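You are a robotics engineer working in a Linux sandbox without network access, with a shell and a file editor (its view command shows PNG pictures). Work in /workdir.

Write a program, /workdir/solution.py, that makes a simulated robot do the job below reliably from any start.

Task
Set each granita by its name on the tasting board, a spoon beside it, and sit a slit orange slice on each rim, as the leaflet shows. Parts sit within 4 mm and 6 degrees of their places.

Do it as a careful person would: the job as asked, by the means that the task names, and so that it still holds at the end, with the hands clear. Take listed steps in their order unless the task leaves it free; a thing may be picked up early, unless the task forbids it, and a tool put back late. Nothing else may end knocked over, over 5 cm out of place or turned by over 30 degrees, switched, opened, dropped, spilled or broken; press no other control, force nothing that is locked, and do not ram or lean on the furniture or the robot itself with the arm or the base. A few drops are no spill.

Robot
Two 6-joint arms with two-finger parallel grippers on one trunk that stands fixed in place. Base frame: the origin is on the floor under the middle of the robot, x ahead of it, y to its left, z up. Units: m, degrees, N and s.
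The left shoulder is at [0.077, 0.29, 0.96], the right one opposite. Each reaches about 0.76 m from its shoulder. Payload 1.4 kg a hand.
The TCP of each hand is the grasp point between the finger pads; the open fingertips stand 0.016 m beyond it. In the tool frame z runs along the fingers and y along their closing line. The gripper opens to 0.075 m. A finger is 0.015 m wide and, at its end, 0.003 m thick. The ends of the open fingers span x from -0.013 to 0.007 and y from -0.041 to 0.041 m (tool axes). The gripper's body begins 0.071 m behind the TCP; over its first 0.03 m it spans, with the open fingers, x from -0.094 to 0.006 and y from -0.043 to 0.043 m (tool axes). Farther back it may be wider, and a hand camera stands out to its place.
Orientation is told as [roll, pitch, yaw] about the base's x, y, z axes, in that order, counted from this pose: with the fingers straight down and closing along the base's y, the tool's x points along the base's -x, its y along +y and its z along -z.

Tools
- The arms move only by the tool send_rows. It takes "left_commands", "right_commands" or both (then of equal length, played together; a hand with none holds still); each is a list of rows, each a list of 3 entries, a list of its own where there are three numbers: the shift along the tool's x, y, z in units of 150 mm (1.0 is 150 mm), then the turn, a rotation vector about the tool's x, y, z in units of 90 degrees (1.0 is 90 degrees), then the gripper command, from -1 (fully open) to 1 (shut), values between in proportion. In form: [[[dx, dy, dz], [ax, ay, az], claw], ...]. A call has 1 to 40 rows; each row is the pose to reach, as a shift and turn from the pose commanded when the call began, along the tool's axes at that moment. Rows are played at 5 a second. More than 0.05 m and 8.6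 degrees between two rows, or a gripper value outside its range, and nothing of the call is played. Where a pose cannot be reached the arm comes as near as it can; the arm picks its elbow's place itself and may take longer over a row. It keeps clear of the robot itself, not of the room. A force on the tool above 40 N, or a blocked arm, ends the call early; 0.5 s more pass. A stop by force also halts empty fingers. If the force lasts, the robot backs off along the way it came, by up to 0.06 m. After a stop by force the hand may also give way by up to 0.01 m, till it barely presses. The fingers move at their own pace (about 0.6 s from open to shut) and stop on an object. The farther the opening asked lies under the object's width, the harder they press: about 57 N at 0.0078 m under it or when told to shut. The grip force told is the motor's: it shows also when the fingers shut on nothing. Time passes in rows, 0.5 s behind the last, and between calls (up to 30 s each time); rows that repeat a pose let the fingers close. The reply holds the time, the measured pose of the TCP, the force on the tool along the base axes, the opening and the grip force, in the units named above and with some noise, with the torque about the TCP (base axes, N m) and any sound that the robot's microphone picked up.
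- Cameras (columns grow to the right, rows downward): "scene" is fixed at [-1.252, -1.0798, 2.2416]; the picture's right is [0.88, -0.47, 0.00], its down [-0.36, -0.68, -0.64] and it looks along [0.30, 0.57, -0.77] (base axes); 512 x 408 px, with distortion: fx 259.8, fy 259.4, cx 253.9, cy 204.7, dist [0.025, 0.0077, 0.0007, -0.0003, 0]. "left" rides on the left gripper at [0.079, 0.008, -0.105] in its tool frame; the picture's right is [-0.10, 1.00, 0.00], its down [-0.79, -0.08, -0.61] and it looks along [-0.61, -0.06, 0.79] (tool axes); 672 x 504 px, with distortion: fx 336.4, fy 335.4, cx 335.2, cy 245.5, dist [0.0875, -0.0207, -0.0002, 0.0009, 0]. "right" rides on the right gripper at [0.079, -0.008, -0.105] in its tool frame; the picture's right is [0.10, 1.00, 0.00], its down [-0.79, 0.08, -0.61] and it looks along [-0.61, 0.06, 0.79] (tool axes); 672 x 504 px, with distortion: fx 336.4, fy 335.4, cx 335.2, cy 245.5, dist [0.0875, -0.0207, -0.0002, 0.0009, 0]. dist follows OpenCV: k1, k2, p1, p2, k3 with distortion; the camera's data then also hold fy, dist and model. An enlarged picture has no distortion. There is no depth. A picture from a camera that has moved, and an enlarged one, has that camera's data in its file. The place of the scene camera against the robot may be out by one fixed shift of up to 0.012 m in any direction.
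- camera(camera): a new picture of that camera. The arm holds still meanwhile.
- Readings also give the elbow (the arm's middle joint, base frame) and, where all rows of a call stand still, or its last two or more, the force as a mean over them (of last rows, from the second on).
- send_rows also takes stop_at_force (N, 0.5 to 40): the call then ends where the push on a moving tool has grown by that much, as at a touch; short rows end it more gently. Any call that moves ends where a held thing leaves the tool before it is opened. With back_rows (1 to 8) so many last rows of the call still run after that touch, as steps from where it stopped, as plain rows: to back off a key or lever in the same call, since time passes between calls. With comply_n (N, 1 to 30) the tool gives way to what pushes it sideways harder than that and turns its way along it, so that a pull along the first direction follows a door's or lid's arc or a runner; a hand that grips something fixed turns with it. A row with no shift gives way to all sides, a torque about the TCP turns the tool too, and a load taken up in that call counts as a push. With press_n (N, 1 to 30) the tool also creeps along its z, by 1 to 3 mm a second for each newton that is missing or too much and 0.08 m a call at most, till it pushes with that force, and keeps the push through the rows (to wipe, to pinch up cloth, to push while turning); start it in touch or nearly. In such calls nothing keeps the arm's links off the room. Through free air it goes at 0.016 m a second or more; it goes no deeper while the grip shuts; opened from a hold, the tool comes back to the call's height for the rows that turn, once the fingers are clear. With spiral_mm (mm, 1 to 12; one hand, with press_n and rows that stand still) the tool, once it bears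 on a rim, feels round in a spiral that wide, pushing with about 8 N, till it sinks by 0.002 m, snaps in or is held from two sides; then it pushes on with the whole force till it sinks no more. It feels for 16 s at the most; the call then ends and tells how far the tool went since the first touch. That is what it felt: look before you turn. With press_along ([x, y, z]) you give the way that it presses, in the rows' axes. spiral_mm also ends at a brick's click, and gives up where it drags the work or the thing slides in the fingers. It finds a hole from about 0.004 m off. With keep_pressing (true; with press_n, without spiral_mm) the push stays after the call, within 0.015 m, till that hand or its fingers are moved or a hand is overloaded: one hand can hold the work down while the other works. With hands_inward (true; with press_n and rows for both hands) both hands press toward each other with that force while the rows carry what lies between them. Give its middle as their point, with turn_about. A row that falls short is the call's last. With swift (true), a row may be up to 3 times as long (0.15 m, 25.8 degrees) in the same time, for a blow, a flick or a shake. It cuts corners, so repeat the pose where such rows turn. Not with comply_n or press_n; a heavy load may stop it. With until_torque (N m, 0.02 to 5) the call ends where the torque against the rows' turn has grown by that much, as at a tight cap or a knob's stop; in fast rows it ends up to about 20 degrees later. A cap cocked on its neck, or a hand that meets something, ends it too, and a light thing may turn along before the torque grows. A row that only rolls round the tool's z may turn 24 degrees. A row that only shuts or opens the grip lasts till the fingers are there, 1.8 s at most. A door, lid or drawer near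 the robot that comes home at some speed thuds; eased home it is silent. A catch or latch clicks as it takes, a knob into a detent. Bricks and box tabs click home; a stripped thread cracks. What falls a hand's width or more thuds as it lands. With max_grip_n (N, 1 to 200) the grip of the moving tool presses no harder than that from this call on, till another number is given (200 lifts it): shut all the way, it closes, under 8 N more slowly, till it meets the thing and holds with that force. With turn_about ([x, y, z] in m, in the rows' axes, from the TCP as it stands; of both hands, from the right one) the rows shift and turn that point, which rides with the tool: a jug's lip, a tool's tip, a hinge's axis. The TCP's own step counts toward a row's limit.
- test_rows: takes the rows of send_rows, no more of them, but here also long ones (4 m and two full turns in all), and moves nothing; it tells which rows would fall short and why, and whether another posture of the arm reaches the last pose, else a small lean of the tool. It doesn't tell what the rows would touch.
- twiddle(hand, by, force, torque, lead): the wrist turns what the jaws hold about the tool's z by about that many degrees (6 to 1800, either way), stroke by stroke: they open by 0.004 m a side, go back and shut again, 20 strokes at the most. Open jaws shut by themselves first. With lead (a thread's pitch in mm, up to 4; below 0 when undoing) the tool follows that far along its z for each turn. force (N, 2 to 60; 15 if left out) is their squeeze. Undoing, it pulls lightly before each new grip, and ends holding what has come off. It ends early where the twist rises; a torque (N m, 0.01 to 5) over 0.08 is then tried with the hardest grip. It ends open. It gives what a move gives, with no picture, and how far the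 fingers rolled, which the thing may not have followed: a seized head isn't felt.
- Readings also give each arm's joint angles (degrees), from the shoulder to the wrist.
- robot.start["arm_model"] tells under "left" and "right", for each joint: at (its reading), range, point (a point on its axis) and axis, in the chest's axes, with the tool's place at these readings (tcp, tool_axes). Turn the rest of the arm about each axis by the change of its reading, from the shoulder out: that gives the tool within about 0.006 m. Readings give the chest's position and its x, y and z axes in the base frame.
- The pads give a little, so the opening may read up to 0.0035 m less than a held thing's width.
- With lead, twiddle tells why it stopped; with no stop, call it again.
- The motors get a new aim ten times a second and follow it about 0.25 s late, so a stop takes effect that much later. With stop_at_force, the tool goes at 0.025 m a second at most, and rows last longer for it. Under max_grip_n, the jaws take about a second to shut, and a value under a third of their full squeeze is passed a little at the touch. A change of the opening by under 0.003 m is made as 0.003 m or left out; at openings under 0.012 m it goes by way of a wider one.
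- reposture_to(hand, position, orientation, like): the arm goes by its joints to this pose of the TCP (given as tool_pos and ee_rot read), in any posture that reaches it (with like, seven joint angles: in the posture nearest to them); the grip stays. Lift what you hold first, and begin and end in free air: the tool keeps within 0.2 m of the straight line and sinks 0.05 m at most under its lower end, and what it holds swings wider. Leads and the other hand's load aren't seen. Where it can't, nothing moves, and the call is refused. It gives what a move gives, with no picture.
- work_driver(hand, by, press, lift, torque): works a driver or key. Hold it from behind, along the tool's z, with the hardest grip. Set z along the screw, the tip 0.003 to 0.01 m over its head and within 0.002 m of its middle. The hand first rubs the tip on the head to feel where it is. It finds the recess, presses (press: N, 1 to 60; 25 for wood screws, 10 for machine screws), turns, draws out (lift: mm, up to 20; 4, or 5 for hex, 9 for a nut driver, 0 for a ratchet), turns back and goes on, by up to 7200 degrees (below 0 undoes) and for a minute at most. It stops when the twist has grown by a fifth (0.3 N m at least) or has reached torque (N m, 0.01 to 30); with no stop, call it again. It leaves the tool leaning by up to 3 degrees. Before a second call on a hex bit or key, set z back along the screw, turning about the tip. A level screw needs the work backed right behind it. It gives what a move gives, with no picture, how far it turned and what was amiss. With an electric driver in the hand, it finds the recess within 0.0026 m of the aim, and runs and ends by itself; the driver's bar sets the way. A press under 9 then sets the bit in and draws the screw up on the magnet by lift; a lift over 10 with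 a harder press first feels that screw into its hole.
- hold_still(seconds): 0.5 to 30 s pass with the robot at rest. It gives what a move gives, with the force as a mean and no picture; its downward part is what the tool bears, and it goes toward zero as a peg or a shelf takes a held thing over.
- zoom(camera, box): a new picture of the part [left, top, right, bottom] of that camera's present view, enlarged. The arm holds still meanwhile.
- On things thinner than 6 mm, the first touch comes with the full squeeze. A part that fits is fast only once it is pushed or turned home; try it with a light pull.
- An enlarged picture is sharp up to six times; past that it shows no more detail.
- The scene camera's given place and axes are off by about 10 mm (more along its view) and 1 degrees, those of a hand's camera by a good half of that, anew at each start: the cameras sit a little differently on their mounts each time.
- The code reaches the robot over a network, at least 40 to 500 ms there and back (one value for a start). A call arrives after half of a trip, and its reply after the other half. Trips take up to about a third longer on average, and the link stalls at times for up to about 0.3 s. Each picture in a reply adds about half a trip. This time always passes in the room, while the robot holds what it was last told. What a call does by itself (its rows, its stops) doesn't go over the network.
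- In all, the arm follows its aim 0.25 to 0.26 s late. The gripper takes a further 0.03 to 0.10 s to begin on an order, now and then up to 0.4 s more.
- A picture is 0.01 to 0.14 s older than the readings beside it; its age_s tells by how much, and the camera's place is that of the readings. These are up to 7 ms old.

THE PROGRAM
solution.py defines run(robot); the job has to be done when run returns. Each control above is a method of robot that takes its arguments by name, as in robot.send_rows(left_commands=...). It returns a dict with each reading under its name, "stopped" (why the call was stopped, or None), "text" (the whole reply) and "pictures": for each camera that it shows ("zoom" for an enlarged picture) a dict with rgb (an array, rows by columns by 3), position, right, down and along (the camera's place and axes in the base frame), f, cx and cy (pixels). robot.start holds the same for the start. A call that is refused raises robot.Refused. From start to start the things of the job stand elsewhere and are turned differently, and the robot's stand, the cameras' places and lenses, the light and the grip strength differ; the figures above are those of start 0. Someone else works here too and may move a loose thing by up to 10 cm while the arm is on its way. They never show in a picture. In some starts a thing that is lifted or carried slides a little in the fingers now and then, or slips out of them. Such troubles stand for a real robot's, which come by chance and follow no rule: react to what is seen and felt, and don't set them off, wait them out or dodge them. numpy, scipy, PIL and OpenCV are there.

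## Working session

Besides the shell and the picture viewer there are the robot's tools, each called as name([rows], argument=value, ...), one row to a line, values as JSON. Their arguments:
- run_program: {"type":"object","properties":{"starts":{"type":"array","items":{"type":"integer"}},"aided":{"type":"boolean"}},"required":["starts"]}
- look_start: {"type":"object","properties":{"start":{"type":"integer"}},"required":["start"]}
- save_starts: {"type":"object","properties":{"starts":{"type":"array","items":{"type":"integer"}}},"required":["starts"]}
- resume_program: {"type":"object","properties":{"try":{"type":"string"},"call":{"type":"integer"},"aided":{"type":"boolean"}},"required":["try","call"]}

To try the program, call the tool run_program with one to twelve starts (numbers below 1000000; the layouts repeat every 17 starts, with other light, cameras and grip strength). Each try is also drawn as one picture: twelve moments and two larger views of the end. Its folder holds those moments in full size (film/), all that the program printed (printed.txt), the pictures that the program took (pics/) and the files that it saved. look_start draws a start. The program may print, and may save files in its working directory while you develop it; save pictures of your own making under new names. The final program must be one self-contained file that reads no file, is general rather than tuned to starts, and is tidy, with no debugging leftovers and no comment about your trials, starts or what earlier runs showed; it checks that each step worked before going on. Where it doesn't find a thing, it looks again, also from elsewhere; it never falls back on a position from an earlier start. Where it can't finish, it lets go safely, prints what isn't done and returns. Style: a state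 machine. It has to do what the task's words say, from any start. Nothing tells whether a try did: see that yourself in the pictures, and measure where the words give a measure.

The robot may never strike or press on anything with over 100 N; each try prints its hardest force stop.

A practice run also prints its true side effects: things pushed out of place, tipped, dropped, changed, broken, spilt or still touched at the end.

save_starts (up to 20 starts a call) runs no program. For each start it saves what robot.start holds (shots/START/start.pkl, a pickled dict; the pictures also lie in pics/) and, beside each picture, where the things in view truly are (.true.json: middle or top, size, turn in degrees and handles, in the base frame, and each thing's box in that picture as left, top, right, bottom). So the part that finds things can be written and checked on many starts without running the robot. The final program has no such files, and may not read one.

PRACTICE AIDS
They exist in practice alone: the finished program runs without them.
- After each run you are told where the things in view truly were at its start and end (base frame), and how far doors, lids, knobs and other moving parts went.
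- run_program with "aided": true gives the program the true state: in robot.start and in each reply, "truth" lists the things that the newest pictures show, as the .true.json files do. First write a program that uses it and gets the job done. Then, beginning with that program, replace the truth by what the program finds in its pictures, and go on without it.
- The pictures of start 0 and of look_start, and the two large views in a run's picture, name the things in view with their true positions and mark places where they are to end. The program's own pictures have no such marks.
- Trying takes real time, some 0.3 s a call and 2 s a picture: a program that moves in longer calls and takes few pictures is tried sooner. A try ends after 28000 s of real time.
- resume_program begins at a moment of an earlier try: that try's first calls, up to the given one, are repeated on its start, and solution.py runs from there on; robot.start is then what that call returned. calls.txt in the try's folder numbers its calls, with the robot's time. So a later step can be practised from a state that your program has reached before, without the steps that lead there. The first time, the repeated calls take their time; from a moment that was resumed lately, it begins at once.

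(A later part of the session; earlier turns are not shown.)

```bash
cd /workdir && cat src/50_calib.py src/60_locate.py
```

```text
# ---------------------------------------------------------------- finding the board, and calibrating on it

OFFSETS = np.array([0.7, 0.6, 0.6, 2.8, 2, 2.8])         # degrees by which the joints' readings may be out
JITTER = np.array([0.07, 0.05, 0.05, 0.08, 0.12, 0.1])   # degrees by which they stray from any model


def lock_board(place, view, spread):
    """Fit the board in one picture, both directly and by way of its wood-coloured silhouette."""
    rough = snap(board_outline, place, [view], spread, scatters=(1, 0.5))
    return max(snap(board_edges, place, [view], spread, scatters=(0.7, 0.2, 0.05, 0)),
               snap(board_edges, place, [view], spread, rough.x, (0.1, 0.03, 0)), key=lambda fit: fit.match)


def spot_board(views, step=0.008):
    """Rough pose of the board: the board-sized wood-coloured patch whose edges fit best, or None."""
    grid = floor_grid((-0.2, 1.1), (-1.0, 1.0), BOARD_TOP, step)
    tint, seen = 0.0, 0.0
    for view in views:
        rgb, shown = view.at(grid)
        wood = np.interp(yellowness(rgb), [0.05, 0.25, 0.38, 0.45], [0, 1, 1, 0]) * (rgb[..., 0] > 1.05 * rgb[..., 1])
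        tint, seen = tint + wood * shown, seen + shown
    tint = np.where(seen > 0, tint / np.maximum(seen, 1), 0.3).astype(np.float32)
    reachable = np.all([np.linalg.norm(grid - shoulder(hand), axis=2) < 0.92 for hand in SIDE], axis=0)
    window = floor_grid((-38 * step, 38.5 * step), (-38 * step, 38.5 * step), 0, step)
    yaws, scores = range(-160, -19, 4), []
    for yaw in yaws:
        beyond = (np.abs(carry(rz(-yaw), window)) - BOARD_CORNERS[2] * MM)[..., :2].max(axis=2)
        inside, round_it = beyond < 0, (beyond > 0.01) & (beyond < 0.045)
        scores.append(cv2.filter2D(tint, -1, inside / inside.sum() - round_it / round_it.sum()) * reachable)
    for cell in summits(np.max(scores, axis=0), 8, 0.05)[:4]:
        guess = move(grid[cell]) @ rz(yaws[np.argmax(scores, axis=0)[cell]])

        def place(x, view):
            return inv(view.camera(x[:6]) @ move(x[9:] * MM)) @ guess @ twist([x[6], x[7], 0, 0, 0, x[8]])

        fits = [lock_board(place, view, np.r_[OFFSETS, 25, 20, 4, 5, 5, 5]) for view in views]
        fits = [fit.x for fit in fits if fit.match > 0.68 and fit.seen > 0.4]
        if fits:
            x = np.median(fits, axis=0)
            return guess @ twist([x[6], x[7], 0, 0, 0, x[8]])
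    return None


def fit_mount(arm, views):
    """Place the camera on the hand by the fingers' outline, which all its pictures share."""
    tones = [np.sqrt(view.rgb.mean(axis=2) + 5) for view in views]
    common = View(arm, views[0].picture)
    common.slope = np.median([np.dstack([cv2.Sobel(t, -1, 1, 0), cv2.Sobel(t, -1, 0, 1)]) / 8 for t in tones], axis=0)
    told = arm.told_mounts[0]
    fit = snap(open_fingers, lambda x, view: inv(told @ twist(x)), [common], [5, 5, 8, 0.6, 0.6, 0.6],
               scatters=(1.3, 0.7, 0.2, 0), tries=40)
    arm.mount = told @ twist(fit.x)
    for view in views:
        view.mask_robot()
    return fit


def calibrate(arms, views, board):
    """Estimate both arms' reading errors and the board's pose, taking in one picture after another."""
    own = np.r_[OFFSETS, 0.6, 0.6, 0.6, 0.5, 0.5, 0.2, 0.1, 0.05, 0.5, 3, 2, 2, 0.3, 0.3, 0.25, 0.15, 0.05]
    spread = np.r_[own, own, 25, 25, 4]
    x, mounts = np.zeros(len(spread)), {arm: arm.mount for arm in arms}

    def apply(x, arm):
        e = x[arms.index(arm) * len(own):]
        arm.offset, arm.gain, arm.droop = e[:6], e[6:12], e[14]
        arm.wind_up = WIND_UP + [e[12], 0, 0, 0, e[13], 0]
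        arm.base = move(shoulder(arm.hand)) @ twist([*e[15:20], 0]) @ move(-shoulder(arm.hand))
        arm.mount = twist([0, 0, 0, *e[20:23]]) @ mounts[arm]
        return board @ twist([x[-3], x[-2], 0, 0, 0, x[-1]])

    def place(change, view):
        moved = apply(x + change[6:], view.arm)
        return inv(view.camera(change[:6])) @ moved

    matched = []
    for _ in range(2):
        covariance = np.diag(spread ** 2)
        trusted, matched = matched, []
        for view in trusted + [view for view in views if view not in trusted]:
            root = linalg.block_diag(np.diag(JITTER), np.linalg.cholesky(covariance))
            if view in trusted:
                fit = snap(board_edges, place, [view], root, scatters=(0.03, 0))
            else:
                fit = lock_board(place, view, root)
            if fit.match > 0.68 and fit.seen > 0.25:
                x, covariance = x + fit.x[6:], fit.covariance[6:, 6:]
                matched.append(view)
    return [apply(x, arm) for arm in arms][0], matched


# ---------------------------------------------------------------- finding things

MIDDLE = {"spoon": 0.005, "glass": 0.06, "slice": 0.0, "rail": 0.015, "rest": 0.01, "board": 0.0}   # height of a thing's middle
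# How far a thing may be from where it is expected, in its own axes (mm, degrees).
AT_REST = {"spoon": [4, 4, 3, 4, 4, 3], "glass": [4, 4, 2.5, 2.5, 2.5, 0.01], "slice": [3, 3, 4, 8, 8, 3],
           "rail": [4, 4, 1, 0.3, 0.3, 3], "rest": [4, 4, 1, 0.3, 0.3, 3]}
FLAVOURS = {"passion fruit": (198, 172, 75), "raspberry": (150, 52, 65), "mint": (115, 165, 100), "coffee": (90, 62, 47)}


class Thing:
    def __init__(self, kind, pose, flavour=None):
        self.kind, self.pose, self.flavour = kind, pose, flavour

    def middle(self, pose=None):
        return carry(self.pose if pose is None else pose, MIDDLE[self.kind] * UP)


def locate(shape, guess, views, spread, wobble=0.15, **search):
    """Refine a thing's pose from several pictures; spread is in its own axes, in mm and degrees."""
    eyes = {view: (k, inv(view.camera())) for k, view in enumerate(views)}

    def place(x, view):
        k, eye = eyes[view]
        return twist([0, 0, 0, x[6 + 2 * k], x[7 + 2 * k], 0]) @ eye @ guess @ twist(x)

    fit = snap(shape, place, views, np.r_[spread, np.full(2 * len(views), wobble if views[1:] else 1e-3)], **search)
    return guess @ twist(fit.x), fit


def locate_at_rest(thing, views, wobble=0.15):
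    """Fit a thing that nothing holds. A slice that is nearly upright hangs plumb."""
    guess, spread = thing.pose, np.array(AT_REST[thing.kind], float)
    if thing.kind == "slice" and guess[2, 1] > 0.96:
        guess, spread[3] = guess @ rx(np.degrees(np.arctan2(guess[2, 2], guess[2, 1]))), 0.1
    return locate(EDGES[thing.kind], guess, views, spread, wobble)


def witnesses(views, point, count=4):
    """The nearest views that show a point and most of what is round it, from well above."""
    near = point + circle(25, 0, 8)[:, 0]
    lines = {view: view.camera()[:3, 3] - point for view in views if view.at(near)[1].mean() > 0.7}
    ranked = sorted(lines, key=lambda view: np.linalg.norm(lines[view]))
    return [view for view in ranked if np.linalg.norm(lines[view]) < 0.62 and unit(lines[view])[2] > 0.35][:count]


def grain(rgb):
    """The direction of a picture's edges as doubled angles, in vectors that are longer the clearer the edge is."""
    dx, dy = (cv2.Sobel(np.sqrt(rgb + 5), -1, *axes) / 8 for axes in ((1, 0), (0, 1)))
    field = np.dstack([np.sum(dy * dy - dx * dx, axis=2), np.sum(-2 * dx * dy, axis=2)])
    return cv2.GaussianBlur(field / (np.sum(dx * dx + dy * dy, axis=2, keepdims=True) + 0.05), (0, 0), 0.8)


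def pattern(lines):
    """The grain that strokes would give, weighted so that no one direction outvotes the others."""
    angle = np.radians(bearing(lines[:, 1] - lines[:, 0]))
    weight = np.sum(np.cos(angle - angle[:, None]) ** 12, axis=1) ** -0.8
    return np.c_[np.cos(2 * angle), np.sin(2 * angle)] * (weight / weight.sum())[:, None]


def evidence(kind, pose, views):
    """How well the pictures' grain follows a thing's outline, where 0 is chance and 1 is perfect."""
    total = 0.0
    for view in views:
        T = inv(view.camera()) @ pose
        rays = carry(T, np.vstack([lines for _, lines in EDGES[kind](inv(T)[:3, 3])]))
        uv = lens(view.picture, rays)
        total += np.sum((sample(view.grain, uv[:, 0]) * pattern(uv))[view.shows(rays[:, 0])])
    return total / (len(views) + 0.3)


def warmth(rgb):
    """0 for the grey of steel or china, up to 1 for the colour of wood."""
    return np.float32(np.interp(orangeness(rgb), [0.06, 0.28], [0, 1]))


def sightings(view, search):
    """(score, pose) wherever the edges in a picture run along an outline that stands at some level."""
    x, y = view.camera()[:2, 3:] + [-0.45, 0.45]
    grid = floor_grid(x, y, search.level + search.outline[..., 2].mean(), search.step)
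    cells = np.argwhere(view.at(grid[::10, ::10])[1]) * 10
    if len(cells) < 20:
        return []
    grid = grid[cells[:, 0].min():cells[:, 0].max() + 10, cells[:, 1].min():cells[:, 1].max() + 10]
    rgb, shown = view.at(grid)
    field, warm, scores = grain(rgb) * shown[..., None], cv2.blur(warmth(rgb), (9, 9)), []
    for yaw in search.yaws:
        turned = carry(rz(yaw), search.outline)
        spots = np.round(turned[:, 0, 1::-1] / search.step).astype(int)
        size = np.abs(spots).max(axis=0)
        kernel = np.zeros((*(2 * size + 1), 2), np.float32)
        np.add.at(kernel, tuple((spots + size).T), pattern(turned))
        scores.append(sum(cv2.filter2D(field[..., k], -1, kernel[..., k], borderType=cv2.BORDER_CONSTANT) for k in (0, 1)))
        for spot in search.grey:
            scores[-1] -= 0.25 * np.roll(warm, -(carry(rz(yaw), spot)[1::-1] / search.step).astype(int), (0, 1))
    best, which = np.max(scores, axis=0), np.argmax(scores, axis=0)
    return [(best[cell], shift(*grid[cell][:2], search.level) @ rz(search.yaws[which[cell]]))
            for cell in summits(best, 8, 0.2)[:10]]


def flavour_at(pose, views):
    """The flavour whose colour a glass's heap has, or None."""
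    heap = carry(pose, np.vstack([circle(r, z, 12)[:, 0] for r, z in ((5, 98), (9, 94), (12, 88))]))
    seen = np.vstack([rgb[shown] for rgb, shown in (view.at(heap) for view in views)] + [[(1, 1, 1)]])
    angles = {name: np.linalg.norm(unit(np.median(seen, axis=0)) - unit(rgb)) for name, rgb in FLAVOURS.items()}
    return min(angles, key=angles.get) if min(angles.values()) < 0.16 else None


# Spread tells how far off a sighting may be, in mm and degrees; grey lists spots that have no colour.
Search = collections.namedtuple("Search", "outline level yaws step spread grey")
SEARCH = {
    "spoon": Search(spoon_edges(UP)[0][1], TABLE + 0.009, range(0, 360, 4), 0.0015, [4, 4, 7, 4, 6, 3], [(0.04, 0, 0.003)]),
    "glass": Search(circle(RIM_RADIUS, RIM_HEIGHT - 1, 100), TABLE + 0.005, [0], 0.0015, [5, 5, 8, 2, 2, 0.01], []),
    "rail": Search(rectangle(75, 22, 4), TABLE, range(0, 180, 3), 0.002, [3, 3, 1.5, 0.3, 0.3, 2], [(0, 0, 0.004)]),
    "rest": Search(rectangle(85, 53, 6), TABLE, range(0, 180, 3), 0.004, [4, 4, 1.5, 0.3, 0.3, 2], [(0, 0, 0.005)]),
}


def discover(kind, views, solids, centre, radius):
    """(evidence, thing) for the things of a kind that are seen in a circle, outside the solids; the surest first."""
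    search, found, tried = SEARCH[kind], [], []
    for score, guess in sorted((s for view in views for s in sightings(view, search)), key=lambda s: -s[0]):
        middle = Thing(kind, guess).middle()
        if (len(tried) > 28 or np.linalg.norm(middle - centre) > radius or distance(middle, solids) < -8
                or any(np.abs(gap(guess, T)).max() < 4.5 for T in tried)):
            continue
        tried.append(guess)
        near = witnesses(views, middle)
        for turn in (0, 180) if kind == "rest" else (0,):
            pose, fit = locate(EDGES[kind], guess @ rz(turn), near, search.spread, 0.25)
            if fit.seen > 0.4 and np.abs(fit.x[:6] / search.spread).max() < 5:
                warm = sum(warmth(view.at(carry(pose, spot))[0]) for view in near for spot in search.grey) / len(near)
                found.append(((evidence(kind, pose, near) + fit.match) / 2 - 0.25 * warm,
                              Thing(kind, pose, flavour_at(pose, near) if kind == "glass" else None)))
    return distinct(found, 0.015)


def distinct(found, apart):
    kept = []
    for match, thing in sorted(found, key=lambda find: -find[0]):
        if all(np.linalg.norm(thing.middle() - other.middle()) > apart for _, other in kept):
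            kept.append((match, thing))
    return kept


def peel_likeness(rgb):
    """How far small patches stand out in orange from what is round them, up to 1."""
    redness = (rgb[..., 0] - rgb[..., 1]) / (rgb[..., 0] + rgb[..., 1] + 12)
    tint = np.float32(np.maximum(orangeness(rgb) + redness, 0.12))
    tint -= cv2.morphologyEx(cv2.blur(tint, (5, 5)), cv2.MORPH_OPEN, np.ones((41, 41)))
    return np.float32(np.interp(tint, [0.08, 0.4], [0, 1]) * np.interp(yellowness(rgb), [0, 0.08], [0, 1]))


def disc_scores(poses, views):
    """How much more orange some slice-sized discs are within than round about, up to 1."""
    within = carry(poses, np.vstack([circle(14, 0, 16)[:, 0], circle(8, 0, 8)[:, 0]]))
    ring = carry(poses, circle(SLICE_RADIUS, 0, 16)[:, 0])
    scores = np.zeros(len(poses))
    for view in views:
        sight = view.camera()[:3, 3] - poses[:, None, :3, 3]
        outward = unit(np.cross(np.roll(ring, -1, axis=1) - np.roll(ring, 1, axis=1), sight))
        outward *= np.sign(np.sum(poses[:, None, :3, 2] * sight, axis=2, keepdims=True))
        scores += view.at(within, view.peel)[0].mean(axis=1) - view.at(ring + 0.004 * outward, view.peel)[0].mean(axis=1)
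    return scores / max(1, len(views))


def orient_slice(centre, views):
    """The likeliest pose of a slice near a point."""
    tilt, yaw = combinations((20, 45, 70, 90), range(0, 360, 10))
    turns = np.concatenate([np.eye(4)[None], rz(yaw) @ rx(tilt)])
    poses = (move(centre + np.transpose(combinations(*[(-3 * MM, 0, 3 * MM)] * 3)))[:, None] @ turns).reshape(-1, 4, 4)
    pose = poses[np.argmax(disc_scores(poses, views))]
    if abs(pose[2, 2]) > 0.5:
        turned = pose @ rz(np.arange(0, 360, 6))
        slit = carry(turned, strokes([(0, -5, 0), (0, -14, 0)], 1)[:, 0])
        pose = turned[np.argmin(sum(view.at(slit, view.peel)[0].mean(axis=1) for view in views))]
    return pose


def weigh_slice(guess, views):
    pose, fit = locate_at_rest(Thing("slice", guess), views, 0.25)
    return min(fit.match, disc_scores(pose[None], views)[0] + 0.2), Thing("slice", pose)


def slices_on(support, views):
    """(match, thing) for the slices that hang on a rail's blade or a glass's rim."""
    near = witnesses(views, support.middle())
    poses = support.pose @ (on_rail(np.arange(-70, 71)) if support.kind == "rail" else rz(np.arange(-180, 180, 1.5)) @ ON_RIM)
    return distinct([weigh_slice(poses[cell], near) for cell in summits(disc_scores(poses, near), 8, 0.2)], 0.012)


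def discover_slices(views, solids, step=0.004):
    """(match, thing) for the slices, found where the orange patches of several pictures meet in space."""
    levels = TABLE + np.array([2, 10, 19, 31, 45, 80, 97]) * MM
    grid = np.array([floor_grid((-0.1, 0.95), (-0.85, 0.85), level, step) for level in levels])
    orange, seen = 0.0, 0.0
    for view in views:
        value, shown = view.at(grid, cv2.dilate(view.peel, np.ones((5, 5))))
        orange, seen = orange + value * shown, seen + shown
    score = orange / (seen + 0.7)
    score[score > 0.1] *= distance(grid[score > 0.1], solids) > -3
    found = []
    for cell in summits(ndimage.gaussian_filter(score, (0, 0.8, 0.8)), 4, 0.3)[:24]:
        near = witnesses(views, grid[cell])
        if near[1:]:
            found.append(weigh_slice(orient_slice(grid[cell], near), near))
    return distinct(found, 0.012)


def read_names(board, views):
    """The flavour printed before each recess, told by the lettering's size, or None if it is unclear.

    PASSION FRUIT takes two lines; the others are as wide as they are long.
    """
    sizes = []
    for k in range(4):
        plate = board @ recess_pose(k) @ shift(0, -0.061, HOLLOW * MM)
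        grid = carry(plate, floor_grid((-0.039, 0.039), (-0.02, 0.02), 0, 0.0005))
        tones = [rgb.sum(axis=2) for rgb, shown in (view.at(grid) for view in witnesses(views, plate[:3, 3], 9)) if shown.all()]
        if len(tones) < 2:
            return None
        tone = np.median([tone / (ndimage.grey_closing(tone, 15) + 1) for tone in tones], axis=0)
        rows, columns = np.nonzero(tone < (1 + np.percentile(tone, 3)) / 2)
        sizes.append([np.ptp(np.percentile(spots, (3, 97))) for spots in (rows, columns)])
    heights, widths = np.transpose(sizes)
    order = np.argsort(np.where(heights == heights.max(), np.inf, widths))
    if heights.max() < 1.25 * np.sort(heights)[-2] or np.diff(widths[order[:3]]).min() < 4:
        return None
    return [sorted(FLAVOURS, key=len)[rank] for rank in np.argsort(order)]
```

```bash
cd /workdir && cat src/70_space.py src/75_plan.py
```

```text
# ---------------------------------------------------------------- free space

# A solid is (low corner, high corner) in mm: a box if these are x, y, z, a ring or disc if they are radius, z.
SOLIDS = {
    "spoon": [((-59, -5, 0), (-25, 5, 6)), ((-25, -3, 3), (22, 3, 8.5)), ((22, -12.3, 0), (59, 12.3, 8))],
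    "glass": [((35.4, 70), (37.8, 86)), ((-9, 37), (36.3, 69)), ((-9, 69), (25, 78)), ((-9, 78), (20, 90)),
              ((-9, 78), (18.5, 96)), ((-9, 78), (16, 102)), ((-9, 78), (11, 107)), ((-9, 0), (8, 40)), ((-9, 0), (28, 4))],
    "slice": [((-9, -1.5), (16, 1.5))],
    "garnish": [((-9, -7), (20, 7))],
    "rail": [((-75, -22, 0), (75, 22, 4)), ((-70, -1, 0), (70, 1, 34))],
    "rest": [((-85, -52, 0), (85, 52, 5)), ((-80, 28, 0), (80, 51, 14)), ((-80, -51, 0), (80, -41, 14))],
    "board": [((-245, -75, -18), (245, 75, -4)), ((-245, 63, -4), (245, 75, 0)), ((-245, -75, -4), (245, -63, 0))]
    + [((-243.5 + k * PITCH, -75, -4), (min(245, -156.5 + k * PITCH), 75, 0)) for k in range(5)],
    "backdrop": [((-260, 110 + z / 5, z), (260, 300, z + 70)) for z in range(-20, 200, 70)] + [((-900, 300, 0), (900, 900, 900))],
    "robot": [((-120, -435, 0), (172, 435, 867)), ((-120, -80, 0), (60, 80, 1700)),
              ((0, 245, 0), (115, 355, 1000)), ((0, -355, 0), (115, -245, 1000))],
    "parked": [((-140, -50, 0), (290, 50, 390))],
}
SKYLINE = TABLE + 0.125   # nothing that stands on the table is taller


@functools.cache
def hull(kind):
    """Points on a kind of thing that span its solids."""
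    return np.vstack([np.array(list(itertools.product(*zip(low, high)))) * MM if len(low) == 3 else
                      np.vstack([circle(high[0], z, 14)[:, 0] for z in (low[1], high[1])]) for low, high in SOLIDS[kind]])


def distance(points, things, floor=TABLE):
    """Distance in mm from each point to the table or the nearest of the things."""
    flat = points.reshape(-1, 3)
    least = (flat[:, 2] - floor) / MM
    for thing in things:
        size = np.linalg.norm(hull(thing.kind), axis=1).max()
        near = np.flatnonzero(np.sum((flat - thing.pose[:3, 3]) ** 2, axis=1) < (size + 0.075) ** 2)
        local = carry(inv(thing.pose), flat[near]) / MM
        if len(SOLIDS[thing.kind][0][0]) == 2:
            local = np.c_[np.hypot(local[:, 0], local[:, 1]), local[:, 2]]
        for low, high in SOLIDS[thing.kind] * bool(len(near)):
            out = np.maximum(low - local, local - high)
            least[near] = np.minimum(least[near], np.linalg.norm(np.maximum(out, 0), axis=1) + np.minimum(out.max(axis=1), 0))
    return least.reshape(points.shape[:-1])


def hand_balls(width):
    """Balls (x, y, z, radius in mm) that cover the hand, with more room the farther from the fingertips."""
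    balls = []
    for z in (12.5, 8, 2, -5, -13, -23, -35, -48, -63):
        r = np.interp(-z, [-14, 0, 13, 32, 63], [1.4, 2.5, 3.7, 7.5, 13])
        for x in np.linspace(FINGER_FACE - r, FINGER_FACE - END_WIDTH + 0.9 * (z - FINGER_END) + r, 4 + (z < 0)):
            balls += [(x, side * (width / MM / 2 + r), z, r + max(0, -z - 13) * 0.08) for side in (1, -1)]
    balls += [(x, y, -82, 22) for x in (-10, -44, -78) for y in (-34, 0, 34)]
    balls += [(-44, 0, -120, 40), (-44, 0, -166, 50), (76, 0, -122, 26), (42, 0, -130, 14), (12, 0, -130, 14)]
    return np.array(balls)


def clearance(arm, q, width, things, load=None):
    """Least room in mm that hand, arm and load (points in tool axes) have in each posture."""
    balls = hand_balls(width)
    if load is not None:
        balls = np.vstack([balls, np.c_[load / MM, np.zeros(len(load))]])
    elbow, end = (link[:, None, :3, 3] for link in links(arm.hand, q)[:2])
    forearm = elbow + (end - elbow) * np.linspace(0, 1, 4)[:, None]
    points = np.concatenate([carry(arm.tool(q), balls[:, :3] * MM), forearm], axis=1)
    return (distance(points, things) - np.r_[balls[:, 3], 55, 45, 45, 50]).min(axis=1)


def line_of_sight(arm, q, point, things, beyond):
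    """Least room in mm round the camera's line to a point, from so far off that point."""
    eyes = (arm.tool(q) @ arm.mount)[:, :3, 3]
    return distance(np.linspace(point + beyond * unit(eyes - point), eyes, 22), things, 0).min(axis=0)


def strain(arm, q):
    """How awkward postures are: near the joints' ends, nearly stretched or with the wrist twisted."""
    spare = arm.spare(q)
    cost = np.sum(np.maximum(0, 1 - spare / [15, 15, 25, 14, 18, 14]) ** 2 * [3, 3, 8, 3, 3, 3], axis=-1)
    cost += np.sum((q[..., 4:] / 150) ** 2, axis=-1)
    return np.where(spare.min(axis=-1) > 1.5, cost + 3 * np.maximum(0, 4 - spare.min(axis=-1)), np.inf)


def stations(arm, q, level=False):
    """A posture, and others that are raised from it and drawn back toward the shoulder, the lowest first."""
    T = arm.tool(q)
    back = unit((shoulder(arm.hand) - T[:3, 3]) * [1, 1, 0])
    rise, pull = np.array([(15, 0), (15, 70), (35, 10), (35, 70), (35, 130), (35, 190), (80, 25), (80, 90), (130, 45), (130, 110)]).T * MM
    raised = arm.solve(move(rise[:, None] * UP + pull[:, None] * back) @ T)
    raised = np.vstack([raised] + [q - [0, lift, -0.5 * lift, 0.3 * lift, 0, 0] for lift in (12, 25) if not level])
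    return [q] + list(raised[strain(arm, raised) < 12])


def route(arm, goal, things, room, load=None, level=False):
    """Postures that lead to a goal posture with so much room; level keeps a load upright.

    A loaded hand takes the shortest way. An empty one keeps over the skyline where it can.
    """
    def leg(a, b):
        return arm.line(arm.tool(a), arm.tool(b)) if level else np.linspace(a, b, int(length(a, b) / 12) + 2)[1:]

    def length(a, b):
        return np.linalg.norm((a - b) * [10, 9, 6, 4, 3, 2])

    def keeps(values, wanted, gone, slope):
        ramps = np.minimum(values[0] + slope * gone, values[-1] + slope * (gone[-1] - gone))
        return (values >= np.minimum(wanted, ramps - 1.5)).all()

    def ways(detours):
        for first, second in pairs:
            direct = leg(first, second)
            for via in stations(arm, direct[len(direct) // 2], level)[1:] if detours else [second]:
                yield np.vstack([start, leg(start, first), leg(first, via), leg(via, second), leg(second, goal)])

    start = arm.joints()
    pairs = sorted(itertools.product(stations(arm, start, level), stations(arm, goal, level)),
                   key=lambda pair: 1.2 * length(start, pair[0]) + length(*pair) + 1.2 * length(pair[1], goal))
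    for high, detours, wanted in [(load is None, False, room), (False, False, room), (False, False, room / 2),
                                  (False, True, room), (False, True, room / 3)]:
        for knots in ways(detours):
            tips = arm.tool(knots)[:, :3, 3] / MM
            gone = np.r_[0, np.cumsum(np.linalg.norm(np.diff(tips, axis=0), axis=1))]
            if (keeps(arm.spare(knots).min(axis=1), 2, gone, 0) and np.abs(np.diff(knots, axis=0)).max() < 25
                    and keeps(tips[:, 2], high * SKYLINE / MM, gone, 0.5)
                    and keeps(clearance(arm, knots, arm.width, things, load), wanted, gone, 0.15)):
                return knots[1:]
    raise Setback(f"the {arm.hand} arm has no free way")


def viewpoint(arm, at, things, reach=0.26, elevation=60, heading=None, roll=None, floor=TABLE):
    """The posture for seeing a point clear of the fingers that is nearest to the wishes given, or None."""
    headings, elevations, rolls, scales = combinations(
        range(-165, 166, 15), range(15, 91, 7), range(-110, 111, 22), (0.85, 1, 1.2, 1.5, 1.9))
    tools = (move(at) @ rz(headings) @ ry(elevations - 90) @ rz(rolls) @ shift(0, 0, reach * scales)
             @ ry(17) @ DOWN @ move(-arm.mount[:3, 3]))
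    q = arm.solve(tools)
    cost = np.abs(elevations - elevation) / 10 + 6 * np.abs(np.log(scales)) + np.abs(q - arm.joints()).max(axis=1) / 120
    cost += np.abs(q[:, 4]) / 100 + (np.abs(rolls) / 100 if roll is None else np.abs(rolls - roll) / 15)
    cost += 2 * strain(arm, q) + (0 if heading is None else np.abs(wrap(headings - heading)) / 15)
    order = np.argsort(cost)[:min(600, np.isfinite(cost).sum())]
    for k in range(0, len(order), 50):
        batch = q[order[k:k + 50]]
        balls = hand_balls(arm.width) * MM
        lowest = (carry(arm.tool(batch), balls[:, :3])[..., 2] - balls[:, 3]).min(axis=1)
        free = (lowest > floor) & (clearance(arm, batch, arm.width, things) > 24)
        free &= line_of_sight(arm, batch, at, things, 0.065) > 10
        if free.any():
            return batch[free][0]
    return None


# ---------------------------------------------------------------- choosing grips and the order of work

# Poses are those of the tool in a thing's frame, turns are the thing's symmetries, opening is the fingers' gap
# beside it, lift is how far it is raised and approach from how far the fingers come; force and weight are in N.
Grips = collections.namedtuple("Grips", "poses costs turns opening lift approach force weight")


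def fingertip(tilt):
    """The tool tilted toward +x, with the lower corner of its fingertips at the origin."""
    return ry(-tilt) @ DOWN @ shift((np.interp(tilt, [-10, 10], [END_WIDTH, 0]) - FINGER_FACE) * MM, 0, -FINGER_END * MM)


def spoon_grips():
    """Across the handle's arch, from either end."""
    along, heading, tilt, lean, depth = combinations((-32, -20, -8, 2), (0, 180), range(-30, 61, 6), (-10, 0, 10), (5.5, 4))
    poses = shift(along * MM, 0, 0.006) @ rz(heading) @ rx(lean) @ shift(0, 0, -depth * MM) @ fingertip(tilt)
    costs = ((along + 5) / 16) ** 2 + np.abs(lean) / 5 + np.maximum(0, tilt - 40) / 15 + np.maximum(0, 20 - tilt) / 40
    return Grips(poses, costs + 1.5 * (5.5 - depth), np.eye(4)[None], 0.016, 0.02, 0.02, 25, 0.1)


def glass_grips():
    """A pinch on the wall at either side, between the rim and the granita."""
    side, tilt = combinations((1, -1), range(10, 71, 5))
    ahead, depth = np.interp(tilt, [15, 35, 50, 60, 70], [-6, -2.5, 1.5, 5, 9]), np.interp(tilt, [45, 60, 70], [14, 12, 10])
    poses = (shift(0, side * (RIM_RADIUS - 1) * MM, RIM_HEIGHT * MM) @ rx(-4 * side)
             @ shift(ahead * MM, 0, -depth * MM) @ fingertip(tilt))
    costs = np.interp(tilt, [10, 35, 55, 60, 65, 70], [1.2, 0, 1, 1.8, 4, 9])
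    return Grips(poses, costs, rz(np.arange(0, 360, 8)), 0.014, 0.026, 0.03, 30, 1.8)


def slice_grips():
    """By the faces above the slit, since a grip across the peel would crush it."""
    tilt = np.arange(-20.0, 69, 4)
    poses = rx(-90) @ shift(-0.002, 0, 0.006) @ fingertip(tilt)
    return Grips(poses, np.abs(tilt - 25) / 30, ry(np.array([0, 180])), 0.012, 0.033, 0.03, 6, 0.0)


def rim_pushes():
    """Open fingers astride a glass's wall, with their ends square against a slice that is at its place."""
    tilt = np.arange(35.0, 76, 5)
    depth, slant = np.interp(tilt, [45, 50, 75], [10, 9.5, 4.4]), np.radians(tilt)
    front = np.minimum(depth / np.tan(slant), END_WIDTH * np.cos(slant))
    poses = shift((1.5 - RIM_RADIUS) * MM, -(front + 1.5) * MM, (RIM_HEIGHT - depth) * MM) @ rz(90) @ fingertip(tilt)
    return Grips(poses, np.abs(tilt - 45) / 15, np.eye(4)[None], 0.015, 0.0, 0.03, 0, 0.0)


PUSHES, RUN_UP = rim_pushes(), 12    # a push begins so many degrees of the rim behind the slice
GRIPS = {"spoon": spoon_grips(), "glass": glass_grips(), "slice": slice_grips()}


def backed_off(tools, by):
    """Tool poses moved as nearly upward as the fingers can go without crossing what is between them."""
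    closing = tools[..., :3, 1]
    return move(by * unit(UP - closing * closing[..., 2:])) @ tools


def grip_costs(arm, grips, poses, things):
    """What each grip (rows) costs with a thing in each of some poses (columns)."""
    tools = poses[None] @ grips.poses[:, None]
    q = arm.solve(np.array([tools, backed_off(tools, grips.approach), shift(0, 0, grips.lift) @ tools]))
    costs = strain(arm, q).max(axis=0)
    room = np.where(np.isfinite(costs), 99.0, -9.0)
    for level in q:
        left = room > -2
        room[left] = np.minimum(room[left], clearance(arm, level[left], grips.opening, things))
    left = room > -2
    costs = np.where(left, costs + 3 * np.exp(-room / 2), np.inf)
    costs[left] += 2.5 * (line_of_sight(arm, q[1][left], tools[left][:, :3, 3], things, 0.025) < 1)
    return costs + grips.costs[:, None] / 2


class Place(Thing):
    """Where a thing can rest on a support.

    Swings are angles round the support at which it may be set down instead, if the support is then turned.
    """

    def __init__(self, kind, support, local, flavour=None, swings=(0,)):
        self.kind, self.support, self.local, self.flavour, self.swings = kind, support, local, flavour, np.array(swings)

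    @property
    def pose(self):
        return self.support.pose @ self.local

    def ends(self):
        """The poses in which a thing may be set down, and what each costs."""
        turns = GRIPS[self.kind].turns
        poses = (self.support.pose @ rz(self.swings) @ self.local)[:, None] @ turns
        return poses.reshape(-1, 4, 4), np.repeat(3 * (self.swings != 0) + self.swings / 15, len(turns))

    def blockers(self, things):
        points = carry(self.support.pose @ rz(self.swings) @ self.local, np.vstack([hull(self.kind), hull(self.kind) / 2]))
        return [thing for thing in things if thing.kind == self.kind and distance(points, [thing], 0).min() < 4]

    def costs(self, arm, things):
        poses, extra = self.ends()
        return (grip_costs(arm, GRIPS[self.kind], poses, things) + extra).min(axis=1)


def spot_of(thing):
    return Place(thing.kind, Thing("table", np.eye(4)), thing.pose)


REGRIP = 7.0    # what it costs to set a thing down on the way
LATER = 60.0    # what it costs to leave a thing for which there is no way as yet


def next_move(arms, loose, places, berths, things, whim):
    """The thing to move, the place to take it to and the arm to do it, or None.

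    The place is a berth if the thing cannot get to its own in one grip. The choice looks ahead, so that
    the rest can be placed too. Whim gives a random cost to each grip of a thing that has given trouble.
    """
    stops = places + berths

    def table(place, but):
        return np.array([place.costs(arm, [thing for thing in things if thing not in but]) for arm in arms])

    blockers = [stop.blockers(things) for stop in stops]
    ends = np.array([table(stop, but) for stop, but in zip(stops, blockers)])
    now = np.array([(table(spot_of(thing), [thing]) + whim(thing) + ends).min(axis=2) for thing in loose])
    later = np.array([(table(spot_of(thing), loose) + ends).min(axis=(1, 2)) for thing in loose])
    now[np.array([[but not in ([], [thing]) for but in blockers] for thing in loose])] = np.inf
    hops = np.array([(end + ends).min(axis=(1, 2)) + REGRIP for end in ends])
    misfit = np.array([[0 if thing.flavour == place.flavour else np.inf for place in places] for thing in loose])

    def onward(filled):
        """Cost from each stop to each place, by way of stops that are free."""
        free = np.array([not but and not stop.blockers(filled) for stop, but in zip(stops, blockers)])
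        return csgraph.shortest_path(np.where(free[:, None], hops, np.inf))[:, :len(places)]

    first, options = now[..., None] + onward([])[:, None], []
    for k, place in enumerate(places):
        rest = np.minimum((later[..., None] + onward([place])).min(axis=1) + misfit, LATER)
        for i, thing in enumerate(loose):
            others = np.delete(np.delete(rest, i, axis=0), k, axis=1)
            stop, arm = np.unravel_index(first[i, ..., k].argmin(), now.shape[1:])
            total = first[i, stop, arm, k] + misfit[i, k] + others[optimize.linear_sum_assignment(others)].sum()
            options.append((total, thing, stops[stop], arms[arm]))
    best = min(options, key=lambda option: option[0])
    return best[1:] if np.isfinite(best[0]) else None
```

```bash
cd /workdir && cat src/80_cell.py src/85_hands.py
```

```text
# ---------------------------------------------------------------- looking round the table

# How far a thing may seem to be from where it is known to be, by what the arms' calibration leaves (mm, degrees).
STRAY = collections.defaultdict(lambda: np.repeat([1.6, 0.25], 3), glass=np.repeat([2.5, 0.3], 3), board=np.repeat([3.5, 0.5], 3))
# The share of its outline that is found if a thing is there, and the scores that make a find possible and sure.
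MATCH = {"spoon": 0.5, "glass": 0.48, "slice": 0.42, "rail": 0.5, "rest": 0.5, "board": 0.55}
LIKELY = {"glass": (0.28, 0.4), "rail": (0.4, 0.53), "rest": (0.4, 0.5), "spoon": (0.33, 0.48), "slice": (0.3, 0.55)}


class Cell:
    """The two arms and what is known of the table."""

    def __init__(self, robot):
        self.arms = [Arm(robot, hand) for hand in SIDE]
        self.lenses = {arm: robot.start["pictures"][arm.hand] for arm in self.arms}
        self.board, self.things, self.arm = None, [], None
        self.chance = np.random.default_rng(0)

    def every(self, kind):
        return [thing for thing in self.things if thing.kind == kind]

    def obstacles(self, *but):
        fixed = [Thing("robot", np.eye(4)), self.board, Thing("backdrop", self.board.pose)]
        return fixed + [thing for thing in self.things if thing not in but]

    def nearer_arm(self, point):
        return min(self.arms, key=lambda arm: np.linalg.norm(point - shoulder(arm.hand)) - 0.04 * (arm is self.arm))

    def travel(self, arm, q, room=22, but=None, **carrying):
        """Take an arm to a posture, once the other one is out of the way."""
        if self.arm not in (None, arm):
            self.travel(self.arm, parked(self.arm))
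        self.arm, other = arm, self.arms[arm is self.arms[0]]
        resting = Thing("parked", move(shoulder(other.hand)) @ rz(parked(other)[0]))
        arm.sweep(route(arm, q, self.obstacles(but) + [resting], room, **carrying), 26 if carrying else 36)
        arm.trim = np.eye(4)

    def look(self, points=None):
        """A view from where the hand is, enlarged on some points if they are given."""
        arm, box = self.arm, None
        if points is not None:
            whole, rays = self.lenses[arm], carry(inv(arm.tool() @ arm.mount), points)
            size = np.array(whole["rgb"].shape[1::-1])
            uv = np.clip(lens(whole, rays), 0, size)
            half = size / 2 * max(1 / 6, whole["f"] * MM / rays[:, 2].mean() / 5.5, *(np.ptp(uv, axis=0) + 50) / size)
            if half[0] < 0.36 * size[0]:
                centre = np.clip((uv.min(axis=0) + uv.max(axis=0)) / 2, half, size - half)
                box = np.r_[centre - half, centre + half].astype(int).tolist()
        return View(arm, arm.picture(box)).mask_robot()

    def look_at(self, thing, *more):
        """An enlarged view of a thing, without what stands in front of it."""
        view = self.look(np.vstack([carry(one.pose, hull(one.kind)) for one in (thing, *more)]))
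        eye, middle = view.camera()[:3, 3], thing.middle()
        return view.mask([carry(other.pose, hull(other.kind)) for other in self.every("glass") + self.every("slice")
                          if np.linalg.norm(other.middle() - eye) < np.linalg.norm(middle - eye)
                          and distance(middle, [other], 0) > 15])

    def face(self, arm, point, *wishes, **limits):
        """Bring an arm's camera to bear on a point; False if it cannot."""
        q = viewpoint(arm, point, self.obstacles(), *wishes, **limits)
        if q is not None:
            self.travel(arm, q)
        return q is not None

    def anchor(self, thing, view):
        """Trim the arm's pose in this posture by where a view shows a thing, if it shows enough of it."""
        if thing is self.board:
            view.mask([carry(glass.pose, hull("glass")) for glass in self.every("glass")])
        pose, fit = locate(EDGES[thing.kind], thing.pose, [view], STRAY[thing.kind])
        if fit.seen > (0.1 if thing is self.board else 0.25):
            if fit.match < MATCH[thing.kind] - 0.15:
                raise Setback(f"the {thing.kind} is not where it was seen")
            self.arm.trim = thing.pose @ inv(pose) @ view.trim

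    def close_ups(self, arm, things, reach, sides):
        """Enlarged views of some things from those sides (elevation, heading) that the arm gets to."""
        middle = things[0].middle()
        for side in sides:
            if self.face(arm, middle, reach, *side):
                if (np.abs(carry(inv(self.board.pose), middle)) < BOARD_CORNERS[2] * MM + UP).all():
                    self.anchor(self.board, self.look())
                yield self.look_at(*things)

    def inspect(self, thing, arm=None):
        """Measure a thing's pose from close by and two sides; False if it is not there."""
        arm, views = arm or self.nearer_arm(thing.middle()), []
        ahead = bearing(thing.middle() - shoulder(arm.hand))
        angles = [(58, ahead + 22), (32, ahead - 22)] if thing.kind == "glass" else [(65, ahead + 30), (45, ahead - 30)]
        if thing.kind == "slice" and not lies_flat(thing):
            angles = [(high, ahead + wrap(2 * (bearing(thing.pose[:3, axis]) - ahead)) / 2) for high, axis in ((65, 0), (35, 2))]
        angles.append((self.chance.uniform(40, 70), ahead + self.chance.uniform(-45, 45)))
        for view in self.close_ups(arm, [thing], 0.23, angles):
            views.append(view)
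            if len(views) > 1:
                pose, fit = locate_at_rest(thing, views)
                if fit.match > MATCH[thing.kind] and fit.seen > 0.3:
                    thing.pose = pose
                    return True
        return False

    def find_board(self, lift):
        """Sweep the room with each hand's camera, then look at the board from many postures to calibrate."""
        views = {arm: [] for arm in self.arms}
        for arm in self.arms:
            arm.reposture(parked(arm))
        for self.arm in self.arms:
            for swing in (20, -10, -35):
                self.arm.sweep(np.linspace(self.arm.joints(), [SIDE[self.arm.hand] * swing, 15, 66 - lift, 78, 0, 0], 8), 36)
                views[self.arm].append(self.look().mask_robot(14))
            self.arm.sweep(np.linspace(self.arm.joints(), parked(self.arm), 8), 36)
        sweeps = sum(views.values(), [])
        rough = spot_board(sweeps)
        if rough is None:
            raise Setback("the tasting board was not found")
        self.board = Thing("board", rough)
        for arm in self.arms:
            s, ahead = SIDE[arm.hand], bearing(rough[:3, 1])
            for x, y, reach, elevation, heading, roll in (
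                    (30, 0, 0.42, 50, -20, 15), (140, 0, 0.3, 50, 0, 0), (140, -30, 0.32, 28, 5, 0),
                    (20, -20, 0.3, 35, -25, 0), (-60, -30, 0.32, 35, -20, 0), (60, -30, 0.3, 40, 15, -25),
                    (80, -90, 0.3, 70, None, -80), (80, -90, 0.3, 70, None, 80)):
                if self.face(arm, carry(rough, [-s * x * MM, y * MM, 0]), reach, elevation,
                             None if heading is None else ahead + s * heading, s * roll, floor=SKYLINE + 0.015):
                    views[arm].append(self.look())
            fit_mount(arm, views[arm])
        close = [view for pair in itertools.zip_longest(*views.values()) for view in pair if view and view not in sweeps]
        self.board.pose, matched = calibrate(self.arms, close, rough)
        if any(sum(view.arm is arm for view in matched) < 5 for arm in self.arms):
            raise Setback("the arms could not be calibrated on the board")
        for arm in self.arms:
            arm.jaws(0.016)
        return matched

    def scan(self, jitter, hint=None):
        """Views of the table round the board, shifted by up to jitter mm, and of a spot where something was lost."""
        views = []
        for arm in sorted(self.arms, key=lambda arm: arm is not self.arm):
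            if hint is not None and arm is self.nearer_arm(hint):
                for turn in (35, -35):
                    if self.face(arm, hint, 0.27, 60, bearing(hint - shoulder(arm.hand)) + turn, floor=SKYLINE + 0.015):
                        views.append(self.look())
            for x, y in ((100, -20), (-150, -170), (0, -190), (200, -200), (380, -170), (460, -30), (380, 160)):
                dx, dy, de = self.chance.uniform(-jitter, jitter, 3)
                spot = carry(self.board.pose, [(dx - SIDE[arm.hand] * x) * MM, (y + dy) * MM, 0])
                if self.face(arm, spot, 0.32, 68 + de / 5, floor=SKYLINE + 0.015):
                    views.append(self.look())
        return views

    def board_has_moved(self, views):
        """Check the board's pose in some views, and follow it if it has been moved."""
        def fitted(guess, spread):
            return locate(board_edges, guess, witnesses(views, guess[:3, 3]), spread)

        rough = spot_board(views) if fitted(self.board.pose, STRAY["board"])[1].match < MATCH["board"] else None
        if rough is not None:
            self.board.pose = fitted(rough, [5, 5, 0.01, 0.01, 0.01, 1])[0]
        return rough is not None

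    def admit(self, finds, count):
        """Add finds to the things known until there are so many of their kind; doubtful ones get a closer look."""
        doubts = 0
        for score, thing in finds:
            possible, sure = LIKELY[thing.kind]
            known = self.every(thing.kind)
            if len(known) >= count or score < possible or doubts > 3:
                break
            if any(same(thing, other) for other in known) or thing.kind == "glass" and not thing.flavour:
                continue
            doubts += score < sure
            self.things.append(thing)
            if score < sure and (not self.inspect(thing) or any(same(thing, other) for other in known)):
                self.things.remove(thing)

    def identify(self, views):
        """Find in some views whatever of the job's things is not known."""
        centre = carry(self.board.pose, [0, -0.2, 0])
        for kind, count, radius in (("glass", 4, 0.75), ("rail", 1, 0.45), ("rest", 1, 0.45), ("spoon", 4, 0.6)):
            if len(self.every(kind)) < count:
                self.admit(discover(kind, views, self.obstacles(), centre, radius), count)
        for support in self.every("rail") + self.every("glass"):
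            if len(self.every("slice")) < 4:
                self.admit(slices_on(support, views), 4)
        if len(self.every("slice")) < 4:
            self.admit(discover_slices(views, self.obstacles()), 4)


def parked(arm):
    return np.array([SIDE[arm.hand] * 30, -20, 100, 75, 0, 0])


def lies_flat(thing):
    return abs(thing.pose[2, 2]) > 0.7


def same(thing, other):
    return np.linalg.norm(thing.middle() - other.middle()) < 0.012 or bool(thing.flavour) and thing.flavour == other.flavour


# ---------------------------------------------------------------- handling things

# How far a thing may sit off in the fingers if it has not slid, in its own axes (mm, degrees).
IN_HAND = {"spoon": [0.8, 0.5, 1, 2, 3, 1], "glass": [2, 1, 1.5, 2, 2, 0.01], "slice": [0.7, 1.5, 0.4, 0.1, 0.1, 1]}


class Hands(Cell):
    """Taking hold of a thing, steering it and letting it go."""

    def __init__(self, robot):
        super().__init__(robot)
        self.held, self.hold = None, None    # the thing between the fingers, and its pose in the tool's axes

    def widest(self, arm, thing, tool):
        """How far the fingers can open round a thing without crowding others."""
        openings = GRIPS[thing.kind].opening + np.array([6, 4, 2, 0]) * MM
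        rooms = np.array([clearance(arm, arm.solve(tool[None]), opening, self.obstacles(thing))[0] for opening in openings])
        return openings[-1] if thing.kind == "glass" else openings[np.argmax(rooms >= min(2, rooms[-1] - 0.2))]

    def edge(self, tool, distances, tries=7):
        """Move the open fingers along their way to or from a grip, keeping them centred on the thing."""
        axes = np.eye(4)
        axes[:3, 1], axes[:3, 2] = tool[:3, 1], backed_off(tool, 1)[:3, 3] - tool[:3, 3]
        axes[:3, 0] = np.cross(axes[:3, 1], axes[:3, 2])
        for far in distances:
            self.arm.glide(backed_off(tool, far))
            self.arm.settle(backed_off(tool, far), (2, 0.9, 3) if far else (1, 0.8, 0.9), axes=axes, tries=tries)

    def reach_for(self, arm, thing, grip, opening):
        """Bring an arm's open fingers to a pose on a thing, after a last look at it on the way in."""
        tool, far = thing.pose @ grip, GRIPS[thing.kind].approach
        arm.jaws(opening)
        self.travel(arm, arm.solve(backed_off(tool, far)))
        self.edge(tool, [0.8 * far])
        self.anchor(thing, self.look_at(thing))
        self.edge(tool, [0.4 * far, 0])
        if gap(tool, arm.tool())[2] > 3.5:
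            self.edge(arm.tool(), [0.6 * far], tries=2)
            raise Setback(f"the fingers do not get down to a {thing.kind}")

    def grasp(self, arm, thing, grip, force):
        """Close an arm's fingers on a thing, which centres it and squares it up between them."""
        self.reach_for(arm, thing, grip, self.widest(arm, thing, thing.pose @ grip))
        miss = gap(np.eye(4), inv(arm.tool()) @ thing.pose @ grip)
        self.held, self.hold = thing, twist(miss * [1, 0, 1, 0, 1, 0]) @ inv(grip)
        arm.grip(force)
        if not arm.holds():
            raise Setback(f"the fingers missed a {thing.kind}")

    def orbit(self, tool, axis, start, stop):
        """Take the hand round an upright axis, between two angles that count from a tool pose."""
        self.arm.sweep(self.arm.solve(swung(tool, axis, np.linspace(start, stop, 20)[1:])), 14)

    def slide(self, arm, glass, push, swing):
        """Push a slice that hangs so many degrees short of its place along the rim until it is there."""
        tool, start = glass.pose @ push, max(swing, 0) + RUN_UP
        self.reach_for(arm, glass, rz(start) @ push, PUSHES.opening)
        self.orbit(tool, glass.pose, start, 9)
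        self.anchor(glass, self.look_at(glass))
        arm.settle(swung(tool, glass.pose, 8), (1, 1.5, 1), 0.9, axes=glass.pose, tries=4)
        arm.settle(glass.pose @ shift(0, -0.0008, 0) @ push, (1.5, 1, 1.5), axes=glass.pose, tries=4)
        arm.glide(move(0.004 * (UP - glass.pose[:3, 1])) @ arm.tool())
        arm.glide(move(0.025 * UP - 0.006 * glass.pose[:3, 1]) @ arm.tool())

    def steer(self, pose, within, point=np.eye(4), **options):
        """Move the held thing until a frame on it is at a pose, within so many mm; returns what is left of the way."""
        self.arm.glide(pose @ inv(self.hold @ point))
        self.arm.settle(pose, within, point=self.hold @ point, **options)
        return gap(self.arm.tool() @ self.hold @ point, pose)

    def look_in_hand(self, *more):
        """Measure how the thing sits in the fingers; returns the view, with the thing left out of account."""
        arm, thing = self.arm, self.held
        thing.pose = arm.tool() @ self.hold
        if not arm.holds():
            raise Setback(f"a {thing.kind} has left the fingers")
        view = self.look_at(thing, *more)
        fits = [locate(EDGES[thing.kind], arm.tool() @ self.hold, [view], np.multiply(IN_HAND[thing.kind], slack))
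                for slack in (1, 4)]
        pose, fit = fits[int(fits[1][1].match > fits[0][1].match + 0.06)]
        if fit.match < MATCH[thing.kind] - 0.22 and fit.seen > 0.3:
            raise Setback(f"a {thing.kind} is not seen in the fingers")
        thing.pose, self.hold = pose, inv(arm.tool()) @ pose
        return view.mask([carry(pose, hull(thing.kind))] * (thing.kind != "spoon"))

    def lay(self, end):
        self.steer(shift(0, 0, 0.005) @ end, (0.8, 0.8, 1.5))
        self.arm.glide(shift(0, 0, 0.0005) @ end @ inv(self.hold), learn=0)

    def seat(self, end):
        """The recess is barely wider than the foot, so its near edge is dipped in and drawn to the wall first."""
        toe, dip = shift(-FOOT_RADIUS * MM, 0, 0), ry(-6)
        self.steer(end @ toe @ shift(0.003, 0, 0.008) @ dip, (1.2, 0.5, 1.5), toe, axes=end)
        self.steer(end @ toe @ shift(0.003, 0, 0.001) @ dip, (1.5, 0.6, 1.0), toe, axes=end, tries=5)
        self.steer(end @ toe @ shift(-0.002, 0, 0.001) @ dip, (1.6, 1.0, 1.2), toe, axes=end, tries=3)
        self.arm.weight /= 3
        self.arm.glide(end @ toe @ shift(-0.002, 0, 0) @ inv(self.hold @ toe), learn=0)

    def hang(self, end):
        """Lower the slit over the rim; where it does not go on, try again a little to either side."""
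        for aside in (0, 2.5, -2.5, 5, -5):
            over = end @ shift(aside * MM, 0, 0)
            self.steer(shift(0, 0, 0.0215) @ over, (0.6, 1.2, 1), axes=end)
            if self.steer(shift(0, 0, 0.012) @ over, (2, 2, 2), axes=end, tries=2)[2] > -4:
                self.steer(shift(0, 0, 0.005) @ over, (1.5, 1.5, 1), axes=end, tries=3)
                self.arm.glide(shift(0, 0, 0.0005) @ over @ inv(self.hold), learn=0)
                return
        raise Setback("a slice does not go onto the rim")

    def let_go(self):
        arm, thing, far = self.arm, self.held, GRIPS[self.held.kind].approach
        arm.weight, self.held, self.hold = 0.0, None, None
        arm.jaws(self.widest(arm, thing, arm.tool()), 3)
        arm.sag = np.clip(arm.sag, -0.3, 0.1)
        self.edge(arm.tool(), [0.4 * far], tries=2)
        arm.glide(backed_off(arm.tool(), 0.6 * far))

    def clear_hand(self):
        """If the fingers hold something, lower it till it is nearly down; then open them."""
        if self.held:
            drops = shift(0, 0, -np.arange(0, 0.2, 0.002)) @ self.arm.tool()
            q = self.arm.solve(drops)
            room = clearance(self.arm, q, self.arm.width, self.obstacles(self.held), carry(self.hold, hull(self.held.kind)))
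            try:
                if self.arm.holds():
                    self.arm.glide(drops[np.argmax((room < 0) | (self.arm.spare(q).min(axis=1) < 1))])
            finally:
                self.held.pose = self.arm.tool() @ self.hold
                self.let_go()
```

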